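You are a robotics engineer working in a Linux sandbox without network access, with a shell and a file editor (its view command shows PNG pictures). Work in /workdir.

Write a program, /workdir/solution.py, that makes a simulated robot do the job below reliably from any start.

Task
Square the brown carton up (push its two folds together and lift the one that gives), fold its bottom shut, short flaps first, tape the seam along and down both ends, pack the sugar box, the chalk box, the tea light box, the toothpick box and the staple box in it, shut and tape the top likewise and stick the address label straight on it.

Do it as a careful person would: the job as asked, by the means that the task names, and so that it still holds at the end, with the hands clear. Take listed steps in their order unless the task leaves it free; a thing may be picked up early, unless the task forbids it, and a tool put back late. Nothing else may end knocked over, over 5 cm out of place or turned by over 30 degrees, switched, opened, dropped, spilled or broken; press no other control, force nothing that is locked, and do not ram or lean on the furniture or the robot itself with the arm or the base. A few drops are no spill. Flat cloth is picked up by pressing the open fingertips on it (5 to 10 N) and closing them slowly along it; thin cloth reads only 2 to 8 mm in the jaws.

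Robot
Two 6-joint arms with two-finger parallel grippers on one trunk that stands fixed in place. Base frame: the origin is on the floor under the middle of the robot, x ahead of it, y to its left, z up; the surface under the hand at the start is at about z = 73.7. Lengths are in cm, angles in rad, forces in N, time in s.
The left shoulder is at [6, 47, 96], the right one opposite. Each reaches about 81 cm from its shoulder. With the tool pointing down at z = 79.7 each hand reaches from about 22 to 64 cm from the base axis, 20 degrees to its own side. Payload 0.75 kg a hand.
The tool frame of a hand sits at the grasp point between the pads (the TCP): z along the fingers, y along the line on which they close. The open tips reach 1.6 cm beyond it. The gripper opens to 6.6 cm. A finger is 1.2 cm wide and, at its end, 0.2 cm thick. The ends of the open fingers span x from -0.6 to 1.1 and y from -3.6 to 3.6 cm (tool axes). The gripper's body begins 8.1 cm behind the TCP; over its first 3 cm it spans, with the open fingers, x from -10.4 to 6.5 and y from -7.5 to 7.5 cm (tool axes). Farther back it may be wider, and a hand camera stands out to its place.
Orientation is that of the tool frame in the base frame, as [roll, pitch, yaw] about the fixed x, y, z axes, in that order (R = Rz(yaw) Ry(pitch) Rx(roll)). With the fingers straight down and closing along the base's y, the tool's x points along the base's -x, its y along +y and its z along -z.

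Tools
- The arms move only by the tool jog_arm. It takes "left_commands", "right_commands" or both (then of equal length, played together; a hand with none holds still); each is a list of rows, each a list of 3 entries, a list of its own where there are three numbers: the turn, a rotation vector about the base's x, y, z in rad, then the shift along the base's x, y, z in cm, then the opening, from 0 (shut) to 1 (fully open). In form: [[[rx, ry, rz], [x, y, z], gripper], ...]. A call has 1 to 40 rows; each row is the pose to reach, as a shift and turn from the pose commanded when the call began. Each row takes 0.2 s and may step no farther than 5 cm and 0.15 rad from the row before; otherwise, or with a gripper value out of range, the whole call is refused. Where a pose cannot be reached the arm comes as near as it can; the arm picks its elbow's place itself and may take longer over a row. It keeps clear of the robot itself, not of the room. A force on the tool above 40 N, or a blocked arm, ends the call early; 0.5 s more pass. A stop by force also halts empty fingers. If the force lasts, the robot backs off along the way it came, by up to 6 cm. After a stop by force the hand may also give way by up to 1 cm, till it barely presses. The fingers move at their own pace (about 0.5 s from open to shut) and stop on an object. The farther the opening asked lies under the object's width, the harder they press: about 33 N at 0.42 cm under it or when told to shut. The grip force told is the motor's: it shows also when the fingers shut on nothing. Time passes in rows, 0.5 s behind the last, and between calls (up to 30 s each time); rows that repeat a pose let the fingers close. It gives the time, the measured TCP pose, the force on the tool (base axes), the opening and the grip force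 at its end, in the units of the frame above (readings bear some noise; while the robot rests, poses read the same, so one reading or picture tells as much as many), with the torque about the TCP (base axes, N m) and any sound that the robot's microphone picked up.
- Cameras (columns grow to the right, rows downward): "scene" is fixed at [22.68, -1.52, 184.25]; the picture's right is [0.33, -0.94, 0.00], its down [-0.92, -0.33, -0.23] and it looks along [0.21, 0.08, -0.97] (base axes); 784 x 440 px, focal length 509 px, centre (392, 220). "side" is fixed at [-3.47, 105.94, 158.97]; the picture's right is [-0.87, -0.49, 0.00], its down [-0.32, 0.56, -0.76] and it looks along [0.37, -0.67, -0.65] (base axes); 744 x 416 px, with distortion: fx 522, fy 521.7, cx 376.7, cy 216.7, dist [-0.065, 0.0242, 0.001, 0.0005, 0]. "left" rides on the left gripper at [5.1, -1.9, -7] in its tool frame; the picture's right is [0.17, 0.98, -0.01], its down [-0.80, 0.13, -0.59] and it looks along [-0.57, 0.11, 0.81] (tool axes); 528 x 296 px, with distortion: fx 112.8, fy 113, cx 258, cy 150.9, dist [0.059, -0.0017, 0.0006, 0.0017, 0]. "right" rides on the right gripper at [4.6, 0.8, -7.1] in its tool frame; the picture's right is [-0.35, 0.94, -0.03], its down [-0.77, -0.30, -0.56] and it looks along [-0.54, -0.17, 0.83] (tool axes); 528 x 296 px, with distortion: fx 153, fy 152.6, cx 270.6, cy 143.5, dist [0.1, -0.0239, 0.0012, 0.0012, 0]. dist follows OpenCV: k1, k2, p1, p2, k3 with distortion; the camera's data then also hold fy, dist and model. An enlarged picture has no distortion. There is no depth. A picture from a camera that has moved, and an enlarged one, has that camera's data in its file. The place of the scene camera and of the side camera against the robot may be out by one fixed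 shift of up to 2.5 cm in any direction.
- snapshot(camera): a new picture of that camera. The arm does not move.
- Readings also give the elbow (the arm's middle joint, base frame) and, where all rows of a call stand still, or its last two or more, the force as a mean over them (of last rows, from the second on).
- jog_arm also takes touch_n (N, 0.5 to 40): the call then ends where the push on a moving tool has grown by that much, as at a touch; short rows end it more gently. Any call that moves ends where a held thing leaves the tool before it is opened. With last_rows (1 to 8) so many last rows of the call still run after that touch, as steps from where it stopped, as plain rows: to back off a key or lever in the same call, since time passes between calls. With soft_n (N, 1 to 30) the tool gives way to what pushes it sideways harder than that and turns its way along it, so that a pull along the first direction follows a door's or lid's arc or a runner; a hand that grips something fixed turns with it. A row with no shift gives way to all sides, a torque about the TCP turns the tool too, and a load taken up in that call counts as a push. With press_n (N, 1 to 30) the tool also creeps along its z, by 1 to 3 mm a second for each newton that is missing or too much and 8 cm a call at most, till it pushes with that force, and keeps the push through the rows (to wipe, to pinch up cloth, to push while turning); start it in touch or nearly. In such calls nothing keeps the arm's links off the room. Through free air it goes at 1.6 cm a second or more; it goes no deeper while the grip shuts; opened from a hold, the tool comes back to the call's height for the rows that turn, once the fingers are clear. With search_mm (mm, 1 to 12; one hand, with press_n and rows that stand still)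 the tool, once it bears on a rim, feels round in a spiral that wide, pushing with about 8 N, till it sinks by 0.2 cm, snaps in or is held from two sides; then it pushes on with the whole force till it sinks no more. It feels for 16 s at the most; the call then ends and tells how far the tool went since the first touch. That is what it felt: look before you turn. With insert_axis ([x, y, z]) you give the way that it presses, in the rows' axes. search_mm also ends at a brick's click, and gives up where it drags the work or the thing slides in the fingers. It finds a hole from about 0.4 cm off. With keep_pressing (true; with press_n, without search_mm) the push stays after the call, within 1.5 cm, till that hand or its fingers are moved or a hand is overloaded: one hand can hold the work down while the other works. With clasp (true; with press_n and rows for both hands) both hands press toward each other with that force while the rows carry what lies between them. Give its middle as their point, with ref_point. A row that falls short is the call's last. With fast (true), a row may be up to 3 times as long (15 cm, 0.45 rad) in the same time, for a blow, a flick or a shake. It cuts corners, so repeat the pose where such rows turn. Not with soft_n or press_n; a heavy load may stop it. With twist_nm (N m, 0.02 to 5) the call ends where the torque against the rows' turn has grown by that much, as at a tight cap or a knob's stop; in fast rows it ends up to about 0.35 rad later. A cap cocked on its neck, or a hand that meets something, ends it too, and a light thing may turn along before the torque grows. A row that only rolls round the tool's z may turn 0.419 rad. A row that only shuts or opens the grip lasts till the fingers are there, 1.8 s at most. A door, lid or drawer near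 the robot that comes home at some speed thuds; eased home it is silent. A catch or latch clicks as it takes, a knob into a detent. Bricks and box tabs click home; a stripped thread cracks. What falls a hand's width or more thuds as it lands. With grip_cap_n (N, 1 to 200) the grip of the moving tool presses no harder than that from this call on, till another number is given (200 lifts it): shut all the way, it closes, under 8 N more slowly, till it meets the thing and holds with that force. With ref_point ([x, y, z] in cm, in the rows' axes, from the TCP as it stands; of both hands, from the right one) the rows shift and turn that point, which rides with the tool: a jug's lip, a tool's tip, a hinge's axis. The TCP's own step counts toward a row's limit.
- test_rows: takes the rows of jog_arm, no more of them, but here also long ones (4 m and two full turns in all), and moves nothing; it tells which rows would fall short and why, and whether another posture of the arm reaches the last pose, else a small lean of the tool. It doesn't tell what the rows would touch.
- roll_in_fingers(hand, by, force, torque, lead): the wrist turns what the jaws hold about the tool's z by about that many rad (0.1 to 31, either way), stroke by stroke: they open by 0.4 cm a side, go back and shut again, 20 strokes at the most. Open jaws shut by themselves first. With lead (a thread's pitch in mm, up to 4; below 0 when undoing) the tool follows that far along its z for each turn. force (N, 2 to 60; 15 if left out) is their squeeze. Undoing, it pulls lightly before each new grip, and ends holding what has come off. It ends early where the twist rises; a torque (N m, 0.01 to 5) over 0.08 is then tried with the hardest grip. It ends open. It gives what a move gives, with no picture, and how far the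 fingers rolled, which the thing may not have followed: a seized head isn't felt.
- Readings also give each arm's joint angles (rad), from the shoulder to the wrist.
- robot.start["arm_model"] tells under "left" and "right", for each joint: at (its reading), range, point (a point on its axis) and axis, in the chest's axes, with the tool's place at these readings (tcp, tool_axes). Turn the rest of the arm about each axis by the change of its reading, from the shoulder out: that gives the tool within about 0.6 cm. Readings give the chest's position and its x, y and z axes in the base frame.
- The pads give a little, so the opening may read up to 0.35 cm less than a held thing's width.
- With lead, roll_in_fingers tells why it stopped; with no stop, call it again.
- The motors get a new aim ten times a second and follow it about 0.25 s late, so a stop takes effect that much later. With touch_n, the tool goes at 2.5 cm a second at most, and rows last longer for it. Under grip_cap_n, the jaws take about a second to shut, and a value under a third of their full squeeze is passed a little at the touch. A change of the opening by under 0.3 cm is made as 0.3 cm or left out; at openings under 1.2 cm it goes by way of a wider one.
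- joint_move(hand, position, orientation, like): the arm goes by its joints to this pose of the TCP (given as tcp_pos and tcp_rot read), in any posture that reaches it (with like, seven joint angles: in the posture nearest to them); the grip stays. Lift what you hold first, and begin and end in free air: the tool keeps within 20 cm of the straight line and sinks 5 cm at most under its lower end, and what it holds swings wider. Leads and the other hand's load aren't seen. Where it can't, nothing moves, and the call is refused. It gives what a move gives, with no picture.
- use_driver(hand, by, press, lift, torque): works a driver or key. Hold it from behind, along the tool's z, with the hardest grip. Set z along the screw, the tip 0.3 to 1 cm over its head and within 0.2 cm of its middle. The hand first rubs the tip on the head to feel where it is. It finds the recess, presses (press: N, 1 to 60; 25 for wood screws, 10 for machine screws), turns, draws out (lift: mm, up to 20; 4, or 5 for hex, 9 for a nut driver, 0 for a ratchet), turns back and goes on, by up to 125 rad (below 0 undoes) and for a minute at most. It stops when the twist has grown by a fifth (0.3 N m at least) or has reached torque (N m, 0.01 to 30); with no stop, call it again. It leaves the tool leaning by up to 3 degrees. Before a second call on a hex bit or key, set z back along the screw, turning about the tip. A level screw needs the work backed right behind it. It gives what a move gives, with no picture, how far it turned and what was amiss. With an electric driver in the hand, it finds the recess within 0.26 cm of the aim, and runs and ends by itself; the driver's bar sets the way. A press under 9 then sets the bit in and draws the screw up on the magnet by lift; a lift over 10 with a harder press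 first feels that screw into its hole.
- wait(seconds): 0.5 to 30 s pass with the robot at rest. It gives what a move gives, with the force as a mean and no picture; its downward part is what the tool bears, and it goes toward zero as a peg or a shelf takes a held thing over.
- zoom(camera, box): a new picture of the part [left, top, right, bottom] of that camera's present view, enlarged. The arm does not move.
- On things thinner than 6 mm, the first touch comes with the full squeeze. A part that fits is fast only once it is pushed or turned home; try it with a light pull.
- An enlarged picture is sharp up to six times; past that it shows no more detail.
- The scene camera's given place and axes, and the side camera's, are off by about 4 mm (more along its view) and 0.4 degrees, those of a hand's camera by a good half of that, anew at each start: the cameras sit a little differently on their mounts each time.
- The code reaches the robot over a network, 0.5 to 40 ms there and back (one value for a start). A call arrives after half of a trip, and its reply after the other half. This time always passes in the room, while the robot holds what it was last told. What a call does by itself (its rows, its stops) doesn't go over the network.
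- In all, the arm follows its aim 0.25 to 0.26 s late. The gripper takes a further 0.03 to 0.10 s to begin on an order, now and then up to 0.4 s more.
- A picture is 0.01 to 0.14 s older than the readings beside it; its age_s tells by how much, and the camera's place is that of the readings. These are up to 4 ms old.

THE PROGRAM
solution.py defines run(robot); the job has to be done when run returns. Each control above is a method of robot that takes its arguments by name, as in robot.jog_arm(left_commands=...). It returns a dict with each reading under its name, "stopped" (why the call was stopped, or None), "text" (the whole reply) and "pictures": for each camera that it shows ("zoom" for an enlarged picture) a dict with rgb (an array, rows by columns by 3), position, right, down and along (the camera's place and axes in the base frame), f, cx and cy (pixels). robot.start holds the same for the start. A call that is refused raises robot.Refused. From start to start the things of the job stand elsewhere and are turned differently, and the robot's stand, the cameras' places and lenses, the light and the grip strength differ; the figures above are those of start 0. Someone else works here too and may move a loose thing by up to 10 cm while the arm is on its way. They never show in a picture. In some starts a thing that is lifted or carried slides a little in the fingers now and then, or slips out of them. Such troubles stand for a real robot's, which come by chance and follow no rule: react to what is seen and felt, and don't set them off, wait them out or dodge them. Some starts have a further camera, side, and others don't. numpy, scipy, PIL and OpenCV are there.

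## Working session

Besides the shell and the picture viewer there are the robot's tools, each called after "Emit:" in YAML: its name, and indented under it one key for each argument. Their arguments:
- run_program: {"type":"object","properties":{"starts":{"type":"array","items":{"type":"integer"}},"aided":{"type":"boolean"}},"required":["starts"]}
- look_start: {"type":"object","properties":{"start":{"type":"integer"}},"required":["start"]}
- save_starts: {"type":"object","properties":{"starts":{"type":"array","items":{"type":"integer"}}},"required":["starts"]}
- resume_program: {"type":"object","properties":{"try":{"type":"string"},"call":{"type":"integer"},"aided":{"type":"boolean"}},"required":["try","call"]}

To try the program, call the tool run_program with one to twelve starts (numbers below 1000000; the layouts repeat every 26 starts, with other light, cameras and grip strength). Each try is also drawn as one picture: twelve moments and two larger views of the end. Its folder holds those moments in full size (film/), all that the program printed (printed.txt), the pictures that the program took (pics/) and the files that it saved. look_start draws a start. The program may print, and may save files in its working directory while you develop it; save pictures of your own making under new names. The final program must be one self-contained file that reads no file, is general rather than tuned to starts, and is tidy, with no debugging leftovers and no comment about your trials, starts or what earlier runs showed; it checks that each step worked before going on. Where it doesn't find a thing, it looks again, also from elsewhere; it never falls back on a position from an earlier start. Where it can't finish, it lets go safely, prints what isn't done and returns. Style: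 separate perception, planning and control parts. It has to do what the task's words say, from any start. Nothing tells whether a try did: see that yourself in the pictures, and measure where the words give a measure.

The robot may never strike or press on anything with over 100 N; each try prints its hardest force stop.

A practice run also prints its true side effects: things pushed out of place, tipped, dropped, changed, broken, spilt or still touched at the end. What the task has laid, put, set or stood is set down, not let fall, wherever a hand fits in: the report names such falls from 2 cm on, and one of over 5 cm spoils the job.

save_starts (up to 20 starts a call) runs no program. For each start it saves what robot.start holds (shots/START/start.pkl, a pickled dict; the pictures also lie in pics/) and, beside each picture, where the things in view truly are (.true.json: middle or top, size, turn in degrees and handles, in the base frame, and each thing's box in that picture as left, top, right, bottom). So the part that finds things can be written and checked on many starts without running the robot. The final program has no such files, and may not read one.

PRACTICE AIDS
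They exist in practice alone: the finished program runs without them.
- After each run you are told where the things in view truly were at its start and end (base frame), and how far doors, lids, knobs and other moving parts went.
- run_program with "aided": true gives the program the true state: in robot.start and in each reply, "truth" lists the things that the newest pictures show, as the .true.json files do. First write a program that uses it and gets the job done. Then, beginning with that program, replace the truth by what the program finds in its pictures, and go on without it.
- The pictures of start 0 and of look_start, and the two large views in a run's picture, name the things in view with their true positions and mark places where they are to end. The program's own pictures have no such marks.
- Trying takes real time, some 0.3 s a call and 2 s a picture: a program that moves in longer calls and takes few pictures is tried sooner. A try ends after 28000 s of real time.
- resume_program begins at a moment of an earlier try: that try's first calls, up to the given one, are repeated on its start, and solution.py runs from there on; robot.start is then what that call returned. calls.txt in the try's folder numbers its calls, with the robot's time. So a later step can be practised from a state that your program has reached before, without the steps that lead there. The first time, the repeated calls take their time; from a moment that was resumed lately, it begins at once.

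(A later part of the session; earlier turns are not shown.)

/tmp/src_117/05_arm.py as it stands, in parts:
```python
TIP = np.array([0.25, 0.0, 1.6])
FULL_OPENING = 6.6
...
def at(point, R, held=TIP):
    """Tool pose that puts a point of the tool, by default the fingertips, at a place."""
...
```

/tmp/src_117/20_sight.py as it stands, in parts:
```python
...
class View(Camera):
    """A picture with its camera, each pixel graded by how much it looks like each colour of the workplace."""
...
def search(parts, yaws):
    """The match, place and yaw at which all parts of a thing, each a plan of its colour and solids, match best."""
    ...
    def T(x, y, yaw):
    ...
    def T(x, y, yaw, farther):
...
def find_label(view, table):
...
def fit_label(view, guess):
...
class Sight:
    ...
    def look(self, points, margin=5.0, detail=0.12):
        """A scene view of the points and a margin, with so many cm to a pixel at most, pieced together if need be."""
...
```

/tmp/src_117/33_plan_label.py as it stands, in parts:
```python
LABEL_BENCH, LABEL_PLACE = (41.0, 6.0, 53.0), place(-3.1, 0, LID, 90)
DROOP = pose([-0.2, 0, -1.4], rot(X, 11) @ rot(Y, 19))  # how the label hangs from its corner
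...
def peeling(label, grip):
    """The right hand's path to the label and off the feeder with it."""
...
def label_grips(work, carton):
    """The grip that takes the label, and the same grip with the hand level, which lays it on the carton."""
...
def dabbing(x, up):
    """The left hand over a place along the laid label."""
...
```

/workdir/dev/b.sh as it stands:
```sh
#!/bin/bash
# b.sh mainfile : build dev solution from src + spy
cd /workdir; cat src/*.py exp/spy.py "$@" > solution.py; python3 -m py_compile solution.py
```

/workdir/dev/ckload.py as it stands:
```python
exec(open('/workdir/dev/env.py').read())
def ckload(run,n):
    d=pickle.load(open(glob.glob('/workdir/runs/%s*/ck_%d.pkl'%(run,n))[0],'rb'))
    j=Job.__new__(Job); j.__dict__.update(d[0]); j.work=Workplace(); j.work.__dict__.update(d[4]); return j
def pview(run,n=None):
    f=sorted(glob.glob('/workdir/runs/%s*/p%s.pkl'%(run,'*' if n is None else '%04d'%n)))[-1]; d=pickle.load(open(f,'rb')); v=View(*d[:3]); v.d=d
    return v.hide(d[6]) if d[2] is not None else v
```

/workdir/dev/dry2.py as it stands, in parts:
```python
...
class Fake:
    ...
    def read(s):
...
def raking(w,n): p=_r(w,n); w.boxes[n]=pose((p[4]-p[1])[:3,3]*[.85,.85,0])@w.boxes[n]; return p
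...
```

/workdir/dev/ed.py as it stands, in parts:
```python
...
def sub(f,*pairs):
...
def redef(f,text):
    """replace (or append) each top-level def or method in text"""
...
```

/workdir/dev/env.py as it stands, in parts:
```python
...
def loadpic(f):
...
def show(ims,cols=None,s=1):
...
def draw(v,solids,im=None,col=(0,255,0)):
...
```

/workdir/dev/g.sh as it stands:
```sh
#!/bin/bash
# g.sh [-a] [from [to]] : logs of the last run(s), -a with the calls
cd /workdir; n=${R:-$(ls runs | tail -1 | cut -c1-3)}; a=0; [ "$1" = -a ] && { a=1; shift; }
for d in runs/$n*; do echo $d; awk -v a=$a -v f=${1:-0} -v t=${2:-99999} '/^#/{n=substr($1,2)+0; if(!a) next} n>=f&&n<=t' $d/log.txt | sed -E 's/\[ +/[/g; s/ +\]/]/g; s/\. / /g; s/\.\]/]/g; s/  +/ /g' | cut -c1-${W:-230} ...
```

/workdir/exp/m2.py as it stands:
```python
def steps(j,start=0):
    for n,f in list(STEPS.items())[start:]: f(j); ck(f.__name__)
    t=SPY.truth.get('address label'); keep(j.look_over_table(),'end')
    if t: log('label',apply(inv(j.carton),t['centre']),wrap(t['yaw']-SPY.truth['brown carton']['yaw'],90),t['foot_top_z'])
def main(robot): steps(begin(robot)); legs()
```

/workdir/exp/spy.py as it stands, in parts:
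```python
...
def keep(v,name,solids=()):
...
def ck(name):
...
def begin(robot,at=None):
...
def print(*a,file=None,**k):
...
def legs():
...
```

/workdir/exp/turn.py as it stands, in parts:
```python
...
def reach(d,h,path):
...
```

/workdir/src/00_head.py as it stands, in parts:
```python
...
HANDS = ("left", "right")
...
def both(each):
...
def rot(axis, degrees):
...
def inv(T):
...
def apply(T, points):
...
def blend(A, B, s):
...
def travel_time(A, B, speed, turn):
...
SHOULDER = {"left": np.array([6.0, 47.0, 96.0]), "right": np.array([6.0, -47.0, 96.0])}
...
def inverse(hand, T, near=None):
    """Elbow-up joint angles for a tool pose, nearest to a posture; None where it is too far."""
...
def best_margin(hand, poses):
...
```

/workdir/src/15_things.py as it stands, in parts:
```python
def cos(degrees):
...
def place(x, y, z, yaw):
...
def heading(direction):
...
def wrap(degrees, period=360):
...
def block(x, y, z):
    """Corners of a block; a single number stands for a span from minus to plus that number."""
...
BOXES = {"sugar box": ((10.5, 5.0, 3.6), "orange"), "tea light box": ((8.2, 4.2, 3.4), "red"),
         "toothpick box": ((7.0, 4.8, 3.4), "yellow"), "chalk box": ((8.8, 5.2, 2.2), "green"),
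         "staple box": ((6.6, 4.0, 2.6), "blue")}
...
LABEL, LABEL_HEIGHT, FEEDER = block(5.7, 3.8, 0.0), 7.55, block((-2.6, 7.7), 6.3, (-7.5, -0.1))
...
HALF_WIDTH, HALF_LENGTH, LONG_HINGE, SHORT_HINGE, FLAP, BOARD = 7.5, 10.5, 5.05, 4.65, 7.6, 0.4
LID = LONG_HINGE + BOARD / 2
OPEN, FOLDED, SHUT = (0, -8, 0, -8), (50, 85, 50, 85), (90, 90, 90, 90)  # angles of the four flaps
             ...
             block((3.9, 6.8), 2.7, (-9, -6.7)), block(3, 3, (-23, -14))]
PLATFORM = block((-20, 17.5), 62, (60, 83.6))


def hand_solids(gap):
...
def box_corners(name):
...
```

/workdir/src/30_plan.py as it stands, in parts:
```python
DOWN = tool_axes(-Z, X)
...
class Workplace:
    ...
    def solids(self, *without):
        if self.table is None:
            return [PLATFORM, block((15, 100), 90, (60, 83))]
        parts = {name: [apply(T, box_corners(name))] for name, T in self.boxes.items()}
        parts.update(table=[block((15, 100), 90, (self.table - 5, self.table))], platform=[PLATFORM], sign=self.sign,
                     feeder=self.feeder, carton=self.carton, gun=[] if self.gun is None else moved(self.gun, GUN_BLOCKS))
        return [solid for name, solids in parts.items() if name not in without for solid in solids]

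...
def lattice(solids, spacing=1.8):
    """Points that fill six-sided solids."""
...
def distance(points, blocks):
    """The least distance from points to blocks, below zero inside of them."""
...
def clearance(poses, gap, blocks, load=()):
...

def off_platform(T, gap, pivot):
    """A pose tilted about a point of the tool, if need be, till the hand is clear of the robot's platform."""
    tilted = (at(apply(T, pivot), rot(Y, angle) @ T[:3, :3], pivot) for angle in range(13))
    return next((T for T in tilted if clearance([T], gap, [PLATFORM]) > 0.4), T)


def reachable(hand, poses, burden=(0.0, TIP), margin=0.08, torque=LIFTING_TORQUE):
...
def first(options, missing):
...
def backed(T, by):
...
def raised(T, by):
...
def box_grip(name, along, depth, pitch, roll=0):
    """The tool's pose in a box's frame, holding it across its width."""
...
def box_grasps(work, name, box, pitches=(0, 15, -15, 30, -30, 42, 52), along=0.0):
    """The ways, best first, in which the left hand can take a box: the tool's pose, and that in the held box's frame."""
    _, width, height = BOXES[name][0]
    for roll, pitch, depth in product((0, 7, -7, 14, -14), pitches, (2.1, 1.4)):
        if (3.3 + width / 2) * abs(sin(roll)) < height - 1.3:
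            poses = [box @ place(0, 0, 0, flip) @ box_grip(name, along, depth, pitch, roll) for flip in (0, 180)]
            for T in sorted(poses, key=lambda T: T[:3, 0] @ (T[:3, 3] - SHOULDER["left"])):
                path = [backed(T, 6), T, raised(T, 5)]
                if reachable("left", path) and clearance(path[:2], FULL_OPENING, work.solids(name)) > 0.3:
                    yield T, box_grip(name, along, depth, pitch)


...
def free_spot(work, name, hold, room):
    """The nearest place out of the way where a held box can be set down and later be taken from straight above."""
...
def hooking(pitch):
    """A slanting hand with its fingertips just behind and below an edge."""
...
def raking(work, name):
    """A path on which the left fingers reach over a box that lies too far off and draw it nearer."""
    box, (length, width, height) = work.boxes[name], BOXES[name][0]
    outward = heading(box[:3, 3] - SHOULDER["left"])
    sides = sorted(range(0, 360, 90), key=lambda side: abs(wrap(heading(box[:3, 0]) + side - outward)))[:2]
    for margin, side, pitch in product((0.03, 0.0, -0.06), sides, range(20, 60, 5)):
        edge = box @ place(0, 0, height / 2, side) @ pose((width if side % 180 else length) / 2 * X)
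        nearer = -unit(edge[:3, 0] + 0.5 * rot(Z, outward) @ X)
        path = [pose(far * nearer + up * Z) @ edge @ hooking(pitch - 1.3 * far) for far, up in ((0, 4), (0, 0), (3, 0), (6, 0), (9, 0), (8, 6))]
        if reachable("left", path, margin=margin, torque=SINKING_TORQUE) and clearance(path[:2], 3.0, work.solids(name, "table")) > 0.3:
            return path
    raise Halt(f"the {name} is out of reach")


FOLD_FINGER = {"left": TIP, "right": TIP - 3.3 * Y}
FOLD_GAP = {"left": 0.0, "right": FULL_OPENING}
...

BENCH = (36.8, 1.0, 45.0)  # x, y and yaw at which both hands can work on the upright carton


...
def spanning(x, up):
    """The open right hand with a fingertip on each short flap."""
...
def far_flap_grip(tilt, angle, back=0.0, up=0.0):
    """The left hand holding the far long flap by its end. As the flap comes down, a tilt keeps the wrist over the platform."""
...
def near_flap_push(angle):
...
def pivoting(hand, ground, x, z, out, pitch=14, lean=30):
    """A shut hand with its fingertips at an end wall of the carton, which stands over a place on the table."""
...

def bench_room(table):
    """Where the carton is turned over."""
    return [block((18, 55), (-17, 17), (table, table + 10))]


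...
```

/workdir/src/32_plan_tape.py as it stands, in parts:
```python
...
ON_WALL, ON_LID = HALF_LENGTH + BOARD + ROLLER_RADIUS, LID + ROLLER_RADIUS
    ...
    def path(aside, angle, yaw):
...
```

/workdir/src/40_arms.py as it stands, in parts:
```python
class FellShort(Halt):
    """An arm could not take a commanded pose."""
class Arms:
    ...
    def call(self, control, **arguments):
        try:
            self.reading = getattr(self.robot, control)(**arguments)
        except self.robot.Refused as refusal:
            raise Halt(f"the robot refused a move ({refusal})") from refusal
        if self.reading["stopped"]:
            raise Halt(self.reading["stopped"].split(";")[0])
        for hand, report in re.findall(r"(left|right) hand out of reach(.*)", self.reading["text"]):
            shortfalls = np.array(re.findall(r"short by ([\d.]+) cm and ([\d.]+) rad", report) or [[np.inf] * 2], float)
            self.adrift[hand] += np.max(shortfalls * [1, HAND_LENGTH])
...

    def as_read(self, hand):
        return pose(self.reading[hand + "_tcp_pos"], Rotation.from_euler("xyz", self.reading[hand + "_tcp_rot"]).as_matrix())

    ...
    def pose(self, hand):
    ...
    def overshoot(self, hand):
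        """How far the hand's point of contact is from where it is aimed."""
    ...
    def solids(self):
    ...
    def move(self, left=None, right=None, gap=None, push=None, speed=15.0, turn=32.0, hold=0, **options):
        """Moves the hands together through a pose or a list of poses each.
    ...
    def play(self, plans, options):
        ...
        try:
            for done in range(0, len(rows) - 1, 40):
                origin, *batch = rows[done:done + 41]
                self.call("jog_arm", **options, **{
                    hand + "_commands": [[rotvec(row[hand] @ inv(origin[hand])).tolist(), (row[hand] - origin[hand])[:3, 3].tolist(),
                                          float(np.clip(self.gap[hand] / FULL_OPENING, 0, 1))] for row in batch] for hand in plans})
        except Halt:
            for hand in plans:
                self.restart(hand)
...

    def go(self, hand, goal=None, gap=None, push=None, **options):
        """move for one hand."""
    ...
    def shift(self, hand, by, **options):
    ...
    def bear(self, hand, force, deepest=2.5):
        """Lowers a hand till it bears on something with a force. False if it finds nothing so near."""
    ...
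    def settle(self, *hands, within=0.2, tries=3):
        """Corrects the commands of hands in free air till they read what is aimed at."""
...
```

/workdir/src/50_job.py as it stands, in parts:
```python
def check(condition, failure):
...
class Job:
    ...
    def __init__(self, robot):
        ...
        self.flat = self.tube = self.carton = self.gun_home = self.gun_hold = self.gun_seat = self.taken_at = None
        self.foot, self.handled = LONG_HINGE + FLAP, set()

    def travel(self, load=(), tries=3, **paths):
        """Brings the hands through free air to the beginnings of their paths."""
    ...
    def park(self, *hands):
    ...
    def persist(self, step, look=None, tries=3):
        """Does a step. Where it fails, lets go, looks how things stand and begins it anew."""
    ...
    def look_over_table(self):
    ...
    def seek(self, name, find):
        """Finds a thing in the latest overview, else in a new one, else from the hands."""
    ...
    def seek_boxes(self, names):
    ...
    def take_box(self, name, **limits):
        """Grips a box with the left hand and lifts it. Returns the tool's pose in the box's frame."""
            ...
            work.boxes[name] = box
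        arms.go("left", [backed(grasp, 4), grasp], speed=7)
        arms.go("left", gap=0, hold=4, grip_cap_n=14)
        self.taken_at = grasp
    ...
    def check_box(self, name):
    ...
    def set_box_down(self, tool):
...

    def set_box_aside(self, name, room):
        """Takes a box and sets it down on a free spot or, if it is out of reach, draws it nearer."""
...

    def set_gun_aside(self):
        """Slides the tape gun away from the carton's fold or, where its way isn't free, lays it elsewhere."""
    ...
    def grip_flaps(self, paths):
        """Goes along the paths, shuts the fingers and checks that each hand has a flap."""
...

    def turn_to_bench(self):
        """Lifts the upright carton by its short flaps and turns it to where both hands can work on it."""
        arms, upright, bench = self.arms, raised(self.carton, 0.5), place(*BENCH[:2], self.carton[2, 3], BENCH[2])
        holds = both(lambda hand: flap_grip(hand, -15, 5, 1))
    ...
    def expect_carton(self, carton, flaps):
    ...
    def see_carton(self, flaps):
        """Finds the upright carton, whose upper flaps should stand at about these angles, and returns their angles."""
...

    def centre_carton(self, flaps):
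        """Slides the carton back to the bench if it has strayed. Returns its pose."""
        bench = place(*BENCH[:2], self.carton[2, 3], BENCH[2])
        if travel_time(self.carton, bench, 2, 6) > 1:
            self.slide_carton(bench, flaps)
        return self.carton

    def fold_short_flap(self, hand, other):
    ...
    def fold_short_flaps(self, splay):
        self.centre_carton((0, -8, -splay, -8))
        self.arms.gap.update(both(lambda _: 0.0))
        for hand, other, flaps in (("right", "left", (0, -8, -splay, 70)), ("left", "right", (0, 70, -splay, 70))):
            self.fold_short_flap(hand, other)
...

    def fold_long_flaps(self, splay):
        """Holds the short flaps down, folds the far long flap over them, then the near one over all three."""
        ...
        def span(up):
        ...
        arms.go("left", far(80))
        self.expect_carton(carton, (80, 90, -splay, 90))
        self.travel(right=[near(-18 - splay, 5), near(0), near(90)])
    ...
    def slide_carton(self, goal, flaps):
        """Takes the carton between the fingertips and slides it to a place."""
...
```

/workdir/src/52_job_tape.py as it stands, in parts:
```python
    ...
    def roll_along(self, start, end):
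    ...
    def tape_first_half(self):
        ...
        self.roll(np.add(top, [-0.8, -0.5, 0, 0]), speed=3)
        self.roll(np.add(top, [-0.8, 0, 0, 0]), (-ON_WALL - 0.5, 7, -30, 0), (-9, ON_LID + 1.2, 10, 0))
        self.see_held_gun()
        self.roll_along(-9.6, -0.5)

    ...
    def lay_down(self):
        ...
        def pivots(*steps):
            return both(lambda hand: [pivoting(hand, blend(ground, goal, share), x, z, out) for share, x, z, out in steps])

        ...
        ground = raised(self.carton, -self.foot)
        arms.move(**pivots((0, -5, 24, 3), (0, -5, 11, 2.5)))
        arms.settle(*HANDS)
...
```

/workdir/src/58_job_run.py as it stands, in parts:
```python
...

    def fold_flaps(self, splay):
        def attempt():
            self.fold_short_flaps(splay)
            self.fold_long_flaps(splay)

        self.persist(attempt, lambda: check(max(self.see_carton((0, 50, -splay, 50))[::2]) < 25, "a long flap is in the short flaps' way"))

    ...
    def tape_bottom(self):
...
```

```bash
cd /workdir && cat > /tmp/e.py <<'E'
exec(open('/workdir/dev/ed.py').read())
s=open('/workdir/src/40_arms.py').read(); a=s.index('        for hand, report in re.findall'); b=s.index('\n    def as_read')
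open('/workdir/src/40_arms.py','w').write(s[:a]+'''
    def rows_played(self, rows):
        """How many rows of the last call were played: one that falls short is the last. A hand may stray a little by that."""
        short = re.search(r"(left|right) hand out of reach.*?row (\\d+).*?short by ([\\d.]+) cm and ([\\d.]+) rad", self.reading["text"])
        if short:
            self.adrift[short[1]] += 0.1 + float(short[3]) + 8 * float(short[4])
            if self.adrift[short[1]] < 1.2:
                return int(short[2])
        if "out of reach" in self.reading["text"]:
            raise FellShort("an arm fell short of its pose")
        return rows
'''+s[b:])
sub('40_arms',('''        try:
            for done in range(0, len(rows) - 1, 40):
                origin, *batch = rows[done:done + 41]
''','''        try:
            while len(rows) > 1:
                origin, *batch = rows[:41]
'''),(''' for row in batch] for hand in plans})
''',''' for row in batch] for hand in plans})
                rows = rows[self.rows_played(len(batch)):]
'''))
sub('15_things',("PLATFORM = block((-20, 17.5), 62, (60, 83.6))\n","PLATFORM = block((-20, 17.5), 62, (60, 83.6))\nARM_MOUNTS = [solid + SHOULDER[hand] for hand in HANDS for solid in (block(12.5, 13.5, (-12.4, -10.6)), block(9, 9, (-11, 4)))]\n"))
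redef('30_plan','''
def off_platform(T, gap, pivot):
    """A pose tilted about a point of the tool or shifted, if need be, till the hand is clear of the robot's platform."""
    options = (option for step in range(13) for option in (at(apply(T, pivot), rot(Y, step) @ T[:3, :3], pivot), pose(0.14 * step * X) @ T))
    return next((T for T in options if clearance([T], gap, [PLATFORM]) > 0.55), T)
''')
sub('30_plan',("platform=[PLATFORM], sign","platform=[PLATFORM, *ARM_MOUNTS], sign"),
("product((0, 7, -7, 14, -14), pitches","product((0, 7, -7, 14, -14, 20, -20), pitches"),
('''work.solids(name)) > 0.3:
                    yield T''','''work.solids(name)) > 0.3 \\
                        and clearance(path, FULL_OPENING, [PLATFORM]) > 1.3:
                    yield T'''),
('''lies too far off and draw it nearer."""''','''lies too far off, or too near the platform, and draw it into reach."""'''),
('''    outward = heading(box[:3, 3] - SHOULDER["left"])
''','''    outward = heading(box[:3, 3] - SHOULDER["left"]) if box[0, 3] > 30 else 180
'''),
('''BENCH = (36.8, 1.0, 45.0)  # x, y and yaw at which both hands can work on the upright carton
''','''BENCH, TOP_BENCH = (36.8, 1.0, 45.0), (38.2, 0.5, 48.0)  # x, y and yaw at which both hands can work on the upright carton
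'''))
redef('50_job','''
    def centre_carton(self, flaps):
        """Slides the carton back to the bench if it has strayed. Returns its pose."""
        if travel_time(self.carton, self.bench(), 1.8, 4.5) > 1:
            self.slide_carton(self.bench(), flaps)
        return self.carton
''')
sub('50_job',('''    def turn_to_bench(self):''','''    def bench(self):
        x, y, yaw = BENCH if self.foot > LID + 1 else TOP_BENCH
        return place(x, y, self.carton[2, 3], yaw)

    def turn_to_bench(self):'''),("raised(self.carton, 0.5), place(*BENCH[:2], self.carton[2, 3], BENCH[2])","raised(self.carton, 0.5), self.bench()"),
('''        arms.go("left", [backed(grasp, 4), grasp], speed=7)
''','''        for path in ([backed(grasp, 4), backed(grasp, 0.9)], grasp):
            arms.go("left", path, speed=6)
            check(arms.overshoot("left")[2] < 0.85, f"the fingers came down on something at the {name}")
'''),
("self.foot, self.handled = LONG_HINGE + FLAP, set()","self.foot, self.far_flap, self.handled = LONG_HINGE + FLAP, 0, set()"))
s=open('/workdir/src/50_job.py').read(); a=s.index('    def fold_long_flaps'); b=s.index('        self.expect_carton(carton, (80, 90, -splay, 90))')
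open('/workdir/src/50_job.py','w').write(s[:a]+'''    def fold_far_flap(self, far, span):
        """Takes the far long flap and folds it nearly shut. Till it covers the short flaps, the right hand holds them down."""
        arms, rest = self.arms, self.far_flap
        arms.gap.update(left=5.0, right=FULL_OPENING)
        self.travel(left=[far(rest, 8, 4), far(rest), far(45), far(80)])
        arms.go("left", far(rest, 4.5, 2.5 * cos(2 * rest)))
        self.grip_flaps({"left": far(rest)})
        if not rest:
            self.travel(right=[span(12), span(0)])
            arms.go("right", [span(8), span(0)], speed=6)
            arms.go("left", [far(15), far(30), far(45)], speed=5)
            self.far_flap = 36
            arms.move([far(45), far(68)], [span(4), span(10)], speed=6)
        arms.go("left", [far(68), far(80)], speed=6)

    def fold_long_flaps(self, splay):
        """Folds the far long flap over the short ones, then the near one over all three."""
        arms, carton = self.arms, self.centre_carton((self.far_flap, 80, -splay, 80))

        def far(*how):
            return carton @ far_flap_grip(12 if splay else 0, *how)

        def near(angle, up=0.0):
            return raised(carton @ near_flap_push(angle), up)

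        self.fold_far_flap(far, lambda up: carton @ spanning(-3.8 if splay else -0.8, up))
'''+s[b:])
redef('58_job_run','''
    def fold_flaps(self, splay):
        self.far_flap = 0
        self.persist(lambda: self.fold_short_flaps(splay), lambda: self.see_carton((0, 40, -splay, 40)))
        self.persist(lambda: self.fold_long_flaps(splay), lambda: self.see_carton((self.far_flap, 80, -splay / 2, 80)))
''')
sub('52_job_tape',("(-9, ON_LID + 1.2, 10, 0))","(-8.5, ON_LID + 1.2, 10, 0))"),("roll_along(-9.6,","roll_along(-8.5,"),
('''pivoting(hand, blend(ground, goal, share), x, z, out) for''','''pivoting(hand, blend(ground, goal, share), x, z, out, pitch[hand]) for'''),
('''        arms.gap.update(both(lambda _: 0.0))
        self.travel(**pivots((0, -5, 24, 3),''','''        pitch = both(lambda hand: pivoting_pitch(hand, ground))
        arms.gap.update(both(lambda _: 0.0))
        self.travel(**pivots((0, -5, 22, 3),'''),("pivots((0, -5, 24, 3), (0, -5, 11, 2.5))","pivots((0, -5, 22, 3), (0, -5, 11, 2.5))"))
sub('30_plan',('''def bench_room(table):''','''def pivoting_pitch(hand, ground):
    """The least pitch with which a hand reaches well down along its end wall."""
    return max((14, 22, 30, 38), key=lambda pitch: min(0.15, best_margin(hand, [pivoting(hand, ground, -5, z, 3, pitch) for z in (22, 16, 11)])))


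def bench_room(table):'''))
open('/workdir/src/56_job_label.py','w').write('''
    def peel_label(self):
        """Takes the label off the feeder. Returns the tool's pose in the frame of the label as it will be laid."""
        arms, work = self.arms, self.work
        self.look_over_table()
        work.label = self.seek("label", lambda view: find_label(view, work.table))
        grip, level = label_grips(work, self.carton)
        path, arms.gap["right"] = peeling(work.label, grip), 3.0
        self.travel(right=path)
        arms.go("right", path[1], speed=8)
        arms.settle("right")
        arms.go("right", path[2], speed=4)
        arms.go("right", gap=0, hold=4, grip_cap_n=200)
        arms.go("right", path[3:], speed=4)
        return level

    def show_label(self, level):
        """Brings the label over the carton. Returns the tool's pose in the label's frame, or None if it isn't in the fingers."""
        arms, over = self.arms, raised(self.carton @ LABEL_PLACE, 7)
        arms.go("right", gap=0, hold=2)
        self.travel(right=[raised(over @ level, 6), raised(over @ level, -6)], load=[apply(inv(level) @ DROOP, LABEL)])
        arms.go("right", over @ level, speed=6)
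        arms.settle("right")
        self.see_carton(SHUT)
        seen = fit_label(self.sight.look([apply(over, LABEL)], 4, 0.08), over @ DROOP)
        if seen is None:
            return None
        return inv(place(*seen[:2, 3], over[2, 3], heading(seen[:3, 1]) - 90)) @ over @ level

    def lay_label(self, hold):
        """Lays the label along the seam, holds it while the fingers slide out, and presses it down. Returns where it is seen then."""
        def dab(x, gap):
            arms.go("left", [raised(arms.aim["left"], 1.5), label @ dabbing(x, 1.5)], gap=gap, push=0 * Z, speed=6)
            arms.go("left", label @ dabbing(x, -0.2), push=-10 * Z, speed=4, hold=1)

        arms, label = self.arms, self.carton @ LABEL_PLACE
        arms.go("right", [label @ pose([x, 0, up]) @ hold for x, up in ((0.4, 3.5), (0, 1.4))], speed=3)
        arms.gap["left"] = 0.0
        self.travel(left=[label @ dabbing(4, 6), label @ dabbing(-5, 0)])
        for x in (3.9, 2.6):
            dab(x, 0.0)
        arms.shift("right", 0.7 * Z, gap=1.5, hold=3, speed=2)
        arms.go("right", [backed(arms.aim["right"], 4), raised(backed(arms.aim["right"], 5), 6)], speed=3)
        self.park("right")
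        for gap, x in product((0.0, 5.0), np.linspace(4.6, -4.6, 6)):
            dab(x, gap)
        arms.shift("left", 6 * Z, push=0 * Z)
        self.park()
        self.see_carton(SHUT)
        return fit_label(self.sight.look(self.work.carton, 2, 0.08), self.carton @ LABEL_PLACE)

    def stick_label(self):
        hold = level = seen = None
        for _ in range(5):
            if hold is None:
                level = self.persist(self.peel_label)
            elif (seen := self.lay_label(hold)) is not None:
                break
            hold = self.show_label(level)
        check(seen is not None, "the label did not stay on the carton")
        check(abs(wrap(heading(seen[:3, 0]) - heading(self.carton[:3, 1]))) < 5, "the label does not lie straight")
''')
E
python3 /tmp/e.py && cat > /tmp/t.py <<'E'
exec(open('/workdir/dev/ckload.py').read())
j=ckload('125_start19',278); w=j.work; n='toothpick box'; z=w.boxes[n][2,3]; w.carton=[]
for x,y,a in ((22.1,31.8,-83),(21.1,31.6,-83),(20.3,25,90),(22,25,0),(22,33,40),(21,36,80)):
    w.boxes[n]=place(x,y,z,a); g=next(box_grasps(w,n,w.boxes[n]),None)
    try: r=raking(w,n); r=(apply(r[1],TIP),apply(r[-2],TIP),r[1][:3,2],best_margin('left',r))
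    except Halt as e: r=e
    print(x,y,a,g and g[0][:3,2],r)
j=ckload('125_start17',388); print([pivoting_pitch(h,raised(j.carton,-j.foot)) for h in HANDS])
for r,c in(('125_start24',258),('125_start22',255)): j=ckload(r,c); print(j.carton[:3,3],[pivoting_pitch(h,raised(j.carton,-j.foot)) for h in HANDS])
E
python3 /tmp/t.py; cat > exp/m3.py <<'E'
def main(robot):
    j=begin(robot,('125_start17',174)); j.far_flap=0; j.tape_bottom(); ck('tb'); keep(j.sight.look(j.work.carton,1,.04),'top'); legs()
E
dev/b.sh exp/m2.py exp/m3.py
```

```text
22.1 31.8 -83 None the toothpick box is out of reach
21.1 31.6 -83 None the toothpick box is out of reach
20.3 25 90 None the toothpick box is out of reach
22 25 0 [ 0.  0. -1.] (array([22.  , 29.15, 77.46]), array([26.02, 20.9 , 77.29]), array([ 0.  ,  0.34, -0.94]), np.float64(0.29470177536849773))
22 33 40 [-0.38 -0.32 -0.87] the toothpick box is out of reach
21 36 80 None the toothpick box is out of reach
[14, 22]
[43.97 -5.88 86.95] [14, 14]
[48.27 -8.52 86.82] [14, 14]
```

```bash
cd /workdir && cat > /tmp/t.py <<'E'
exec(open('/workdir/dev/ckload.py').read())
j=ckload('125_start19',278); w=j.work; n='toothpick box'; z=w.boxes[n][2,3]; w.carton=[]; box=w.boxes[n]=place(22.1,31.8,z,-83)
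for roll,pitch,flip in product((0,14,-14),(0,15,-15,-30,30),(0,180)):
    T=box@place(0,0,0,flip)@box_grip(n,0,2.1,pitch,roll); path = [backed(T, 6), T, raised(T, 5)]
    if clearance(path,6.6,[PLATFORM])>0: print(roll,pitch,flip,'%.2f P%.1f M%.1f %.1f o%.1f'%(best_margin('left',path),clearance(path,6.6,[PLATFORM]),clearance(path,6.6,ARM_MOUNTS[:1]),clearance(path,6.6,ARM_MOUNTS[1:2]),clearance(path,6.6,w.solids(n,'platform'))),end=' | ')
print()
edge=box@place(0,0,1.7,270)@pose(2.4*X)
for pitch,fl in product((20,35,50),(0,90,-90,180)):
    T=edge@hooking(pitch)@place(0,0,0,fl); print(pitch,fl,inverse('left',T),'%.1f %.1f'%(clearance([T],3,[PLATFORM]),clearance([T],3,ARM_MOUNTS)),end=' | ')
v=View(loadpic('/workdir/shots/19/pics/000_scene.png')); im=draw(v,ARM_MOUNTS[::2]); show([im[220:,:420]],s=2)
E
python3 /tmp/t.py
```

```text
14 0 180 0.56 P0.6 M-0.5 4.4 o0.5 | 14 15 180 0.66 P0.9 M1.3 6.7 o0.5 | 14 -15 180 0.46 P0.2 M-0.7 2.6 o0.5 | 14 30 180 0.49 P1.0 M1.7 7.3 o0.5 | -14 0 0 0.56 P0.6 M-0.5 4.4 o0.5 | -14 15 0 0.46 P0.2 M-0.7 2.6 o0.5 | -14 -15 0 0.77 P0.9 M1.3 6.7 o0.5 | -14 -30 0 0.77 P1.0 M1.7 7.3 o0.5 | 
20 0 [-0.66  0.16  2.51 -0.36  0.75  2.66] -0.5 -0.5 | 20 90 [-0.66  0.16  2.51 -0.36  0.75 -2.05] -1.5 -0.1 | 20 -90 [-0.66  0.16  2.51 -0.36  0.75  1.09] -1.5 -0.4 | 20 180 [-0.66  0.16  2.51 -0.36  0.75 -0.48] -1.0 -0.6 | 35 0 [-0.54  0.32  2.39 -0.44  0.99  2.82] -0.8 0.2 | 35 90 [-0.54  0.32  2.39 -0.44  0.99 -1.89] -1.6 -0.0 | 35 -90 [-0.54  0.32  2.39 -0.44  0.99  1.25] -1.6 -0.5 | 35 180 [-0.54  0.32  2.39 -0.44  0.99 -0.32] -1.2 -0.2 | 50 0 [-0.47  0.49  2.27 -0.48  1.2   2.92] -1.4 1.0 | 50 90 [-0.47  0.49  2.27 -0.48  1.2  -1.8 ] -2.0 0.3 | 50 -90 [-0.47  0.49  2.27 -0.48  1.2   1.35] -2.0 0.2 | 50 180 [-0.47  0.49  2.27 -0.48  1.2  -0.22] -1.7 0.7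 | 
```

View /workdir/view/a.png

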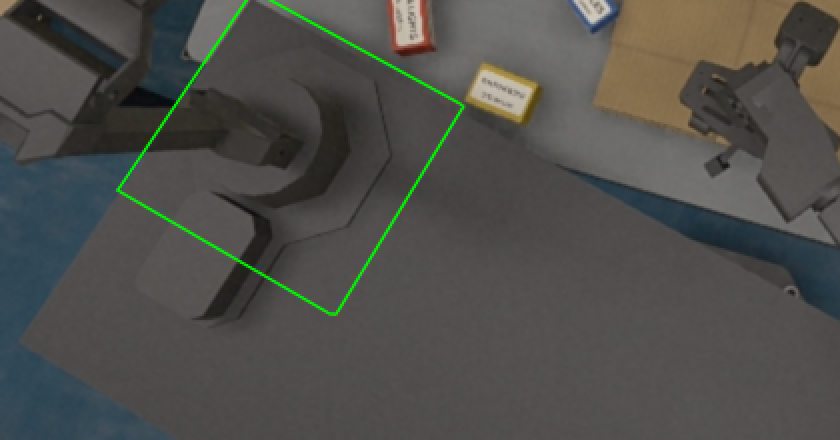

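```bash
cd /workdir && cat > /tmp/e.py <<'E'
exec(open('/workdir/dev/ed.py').read())
sub('15_things',("ARM_MOUNTS = [solid + SHOULDER[hand] for hand in HANDS for solid in (block(12.5, 13.5, (-12.4, -10.6)), block(9, 9, (-11, 4)))]","ARM_MOUNTS = [block(9.5, 9.5, (-12.4, 4)) + SHOULDER[hand] for hand in HANDS]"))
sub('30_plan',('''lies too far off, or too near the platform, and draw it into reach."""''','''lies too far off and draw it nearer."""'''),
(''' if box[0, 3] > 30 else 180''',''),
('''FOLD_FINGER = {''','''def dragging(work, name):
    """A path on which the shut left fingers press on a box that lies too near the platform and drag it away."""
    box, others = work.boxes[name], work.solids(name, "table")
    top, points = box[:3, 3] + [-0.6, 0, BOXES[name][0][2] / 2], lattice([apply(box, box_corners(name))])
    ways = [rot(Z, bearing) @ X for bearing in sorted(range(-60, 61, 15), key=abs)]
    way = max(ways, key=lambda way: min(1.5, *(distance(points + far * way, others) for far in (3, 6))))
    paths = ([at(top + far * way + up * Z, rot(Y, lean) @ DOWN) for far, up in ((0, 4), (0, 0.3), (6, 0.3), (6, 6))] for lean in (10, 20, 30))
    return first((path for path in paths if reachable("left", path) and clearance(path, 0.0, others) > 1.3), f"the {name} is out of reach")


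FOLD_FINGER = {'''))
s=open('/workdir/src/50_job.py').read(); a=s.index('    def set_box_aside'); b=s.index('    def set_gun_aside')
open('/workdir/src/50_job.py','w').write(s[:a]+'''    def draw_box(self, name):
        """Draws a box that cannot be gripped where it lies into better reach."""
        arms, near = self.arms, self.work.boxes[name][0, 3] < 32
        path, arms.gap["left"] = (dragging(self.work, name), 0.0) if near else (raking(self.work, name), 3.0)
        self.travel(left=path)
        arms.settle("left")
        if near:
            arms.go("left", path[1], speed=5)
            arms.go("left", push=-6 * Z)
            arms.bear("left", 7, 1.2)
            arms.go("left", path[2] @ inv(path[1]) @ arms.aim["left"], speed=3)
        arms.go("left", path[3:] if near else path[1:], push=0 * Z, speed=6)
        self.look_over_table()
        self.seek_boxes(self.work.boxes)

    def set_box_aside(self, name, room):
        """Takes a box and sets it down on a free spot or, if it is out of reach, draws it nearer."""
        work = self.work
        _, hold = next(box_grasps(work, name, work.boxes[name]), (None, None))
        if hold is None:
            self.draw_box(name)
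            return
        spot = free_spot(work, name, hold, room)
        hold = self.take_box(name)
        self.travel(left=[raised(spot @ hold, 4.5), spot @ hold], load=[apply(inv(hold), box_corners(name))])
        self.check_box(name)
        self.set_box_down(spot @ hold)
        work.boxes[name] = spot

'''+s[b:])
E
python3 /tmp/e.py && cat > /tmp/t.py <<'E'
exec(open('/workdir/dev/ckload.py').read())
j=ckload('125_start19',278); w=j.work; n='toothpick box'; z=w.boxes[n][2,3]; w.carton=[]
for x,y,a in ((22.1,31.8,-83),(21.1,31.6,-83),(20.3,25,90),(22,25,0),(22,33,40),(21,36,80),(19,30,80)):
    w.boxes[n]=place(x,y,z,a); g=next(box_grasps(w,n,w.boxes[n]),None)
    try: r=dragging(w,n); r=(apply(r[-2],TIP),r[1][:3,2])
    except Halt as e: r=e
    print(x,y,a,g and g[0][:3,2],r)
n='tea light box'; print(next(box_grasps(w,n,w.boxes[n]))[0][:3,2])
E
python3 /tmp/t.py; dev/b.sh exp/m2.py exp/m3.py
```

```text
22.1 31.8 -83 None (array([27.5 , 31.8 , 78.37]), array([-0.17,  0.  , -0.98]))
21.1 31.6 -83 None (array([26.5 , 31.6 , 78.37]), array([-0.17,  0.  , -0.98]))
20.3 25 90 None (array([25.7 , 25.  , 78.37]), array([-0.34,  0.  , -0.94]))
22 25 0 [ 0.  0. -1.] (array([27.4 , 25.  , 78.37]), array([-0.17,  0.  , -0.98]))
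22 33 40 [-0.38 -0.32 -0.87] (array([27.4 , 33.  , 78.37]), array([-0.17,  0.  , -0.98]))
21 36 80 None (array([26.4 , 36.  , 78.37]), array([-0.34,  0.  , -0.94]))
19 30 80 None the toothpick box is out of reach
[-0.2  -0.17 -0.97]
```

```bash
cd /workdir && ls && wc -l src/*.py && cat exp/m3.py && cat dev/b.sh && cat dev/s.sh
```

```text
__pycache__
dev
exp
pics
runs
shots
solution.py
src
start0
view
   145 src/00_head.py
    32 src/05_arm.py
    93 src/15_things.py
   375 src/20_sight.py
   361 src/30_plan.py
    53 src/31_plan_pack.py
   164 src/32_plan_tape.py
    37 src/33_plan_label.py
   189 src/40_arms.py
   443 src/50_job.py
   268 src/52_job_tape.py
    77 src/54_job_pack.py
    61 src/56_job_label.py
    72 src/58_job_run.py
  2370 total
def main(robot):
    j=begin(robot,('125_start17',174)); j.far_flap=0; j.tape_bottom(); ck('tb'); keep(j.sight.look(j.work.carton,1,.04),'top'); legs()
#!/bin/bash
# b.sh mainfile : build dev solution from src + spy
cd /workdir; cat src/*.py exp/spy.py "$@" > solution.py; python3 -m py_compile solution.py
#!/bin/bash
# s.sh : compact log
W=${W:-175} /workdir/dev/g.sh "$@" | sed 's/heard: //' | tr '\n' ';' | sed -E 's/\|( (bb|fb|lb|rb)(90|89|91)| lw8[5-9]| lw9[0-4])*/|/g; s/; ![0-9]+ rip//g; s/; ![0-9]+ snap/S/g; s/CK //g; s/<run_path>.//g; s/[(]\x27([a-z_<>]+)\x27, [0-9]+[)],?/\1/g; s/ t=[0-9]+//g; s/the force on the tool passed its limit at//g; s/ [(]the read[^;]*//g; s/Trying again: stopped[^;]*/again/g; s/Trying again/again/g; s/out of reach, approached as far as the arm can: row [0-9]+//g; s/MOVED#[0-9]+ brown carton [[][^]]*[]] [[][^]]*8[5-7][.0-9]*[]];//g; s/;runs/\nruns/g'; echo
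```

Emit:
resume_program:
  try: "125_start17"
  call: 174
  aided: true

```text
start 17: the program ran to its end; ended at 627 s after 99 calls; force stops 0; side effects: none; picture: runs/127_start17/film.png
truly, at the start (base frame, cm): brown carton middle [45.7, 2.5, 74.6], turned -80.0 degrees; sugar box middle [64.3, 25.3, 76.2], turned -65.0 degrees; brown carton inside top [41.3, 1.7, 82.2], turned -80.0 degrees; chalk box middle [52.6, 22.8, 75.5], turned -86.0 degrees; tea light box middle [45.8, 31.1, 76.1], turned -101.0 degrees; toothpick box middle [40.5, 44.0, 76.1], turned -41.0 degrees; staple box middle [55.0, 42.6, 75.7], turned 52.0 degrees; address label middle [52.6, -49.5, 81.9], turned -108.0 degrees; brown carton back bottom flap middle [39.6, -13.9, 75.5], turned to 0.0 degrees (shut 90.0, open 0.0); brown carton front bottom flap middle [36.9, 0.9, 74.6], turned to 0.0 degrees (shut 90.0, open 0.0); brown carton left bottom flap middle [36.8, 3.9, 75.2], turned to 0.0 degrees (shut 90.0, open 0.0); brown carton back wall middle [48.3, -12.3, 75.5], turned to 178.0 degrees (shut 90.0, open 0.0); brown carton left wall middle [45.1, 5.4, 75.2], turned to 2.0 degrees (shut 90.0, open 0.0); brown carton back top flap middle [57.1, -10.7, 75.5], turned to 0.0 degrees (shut 90.0, open 0.0); brown carton front top flap middle [54.4, 4.1, 74.6], turned to 0.0 degrees (shut 90.0, open 0.0); brown carton left top flap middle [53.5, 7.0, 75.2], turned to 0.0 degrees (shut 90.0, open 0.0)
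truly, at the end (base frame, cm): brown carton middle [39.5, -19.8, 87.0], turned -60.0 degrees; sugar box middle [64.3, 25.3, 76.2], turned -65.0 degrees; brown carton inside top [46.1, -15.9, 91.5], turned -60.0 degrees; chalk box middle [52.6, 22.8, 75.5], turned -86.0 degrees; tea light box middle [45.8, 31.1, 76.1], turned -101.0 degrees; toothpick box middle [40.5, 44.0, 76.1], turned -41.0 degrees; staple box middle [55.0, 42.6, 75.7], turned 52.0 degrees; address label middle [52.6, -49.5, 81.9], turned -108.0 degrees
truly, parts that move: brown carton back bottom flap turns from 90 (shut) to 0 (open) degrees: 0 at the start, -1.5 to 90.3 on the way, 90.3 at the end; brown carton front bottom flap turns from 90 (shut) to 0 (open) degrees: 0 at the start, 0 to 89.3 on the way, 89.3 at the end; brown carton left bottom flap turns from 90 (shut) to 0 (open) degrees: 0 at the start, -14.1 to 126.8 on the way, 90 at the end; brown carton back wall turns from 90 (shut) to 0 (open) degrees: 178 at the start, 45 to 178 on the way, 91.6 at the end; brown carton left wall turns from 90 (shut) to 0 (open) degrees: 2 at the start, 2 to 135 on the way, 88.4 at the end; brown carton back top flap turns from 90 (shut) to 0 (open) degrees: 0 at the start, -0.6 to 5.9 on the way, -0.5 at the end; brown carton front top flap turns from 90 (shut) to 0 (open) degrees: 0 at the start, 0 to 4 on the way, 1.2 at the end; brown carton left top flap turns from 90 (shut) to 0 (open) degrees: 0 at the start, -0.8 to 2.7 on the way, 1.4 at the end
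```

```bash
cd /workdir && dev/s.sh; ls runs/127_start17 | head -30; python3 dev/w.py r=127_start17 'v*top.png' 'v*legs.png'
```

```text
runs/127_start17;r-RR;--rRRR;---RRR;r-RRS;tb 262;
calls.txt
ck_262.pkl
film
film.png
log.txt
p0175.pkl
p0181.pkl
p0184.pkl
p0197.pkl
p0198.pkl
p0206.pkl
p0223.pkl
p0242.pkl
p0254.pkl
p0264.pkl
p0265.pkl
p0268.pkl
p0272.pkl
pics
printed.txt
solution.py
v0175_carton.png
v0197_carton.png
v0198_gun.png
v0206_gun.png
v0223_carton.png
v0242_gun.png
v0254_carton.png
v0264_top.png
v0265_carton.png
```

View /workdir/view/a.png

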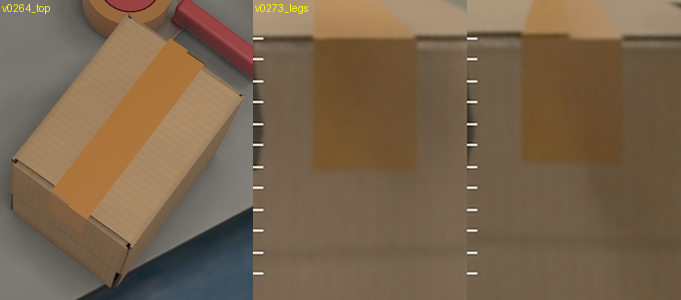

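```bash
cd /workdir && python3 dev/w.py r=127_start17 w=900 h=700 'v*top.png' && dev/b.sh exp/m2.py && cat exp/m2.py
```

```text
def steps(j,start=0):
    for n,f in list(STEPS.items())[start:]: f(j); ck(f.__name__)
    t=SPY.truth.get('address label'); keep(j.look_over_table(),'end')
    if t: log('label',apply(inv(j.carton),t['centre']),wrap(t['yaw']-SPY.truth['brown carton']['yaw'],90),t['foot_top_z'])
def main(robot): steps(begin(robot)); legs()
```

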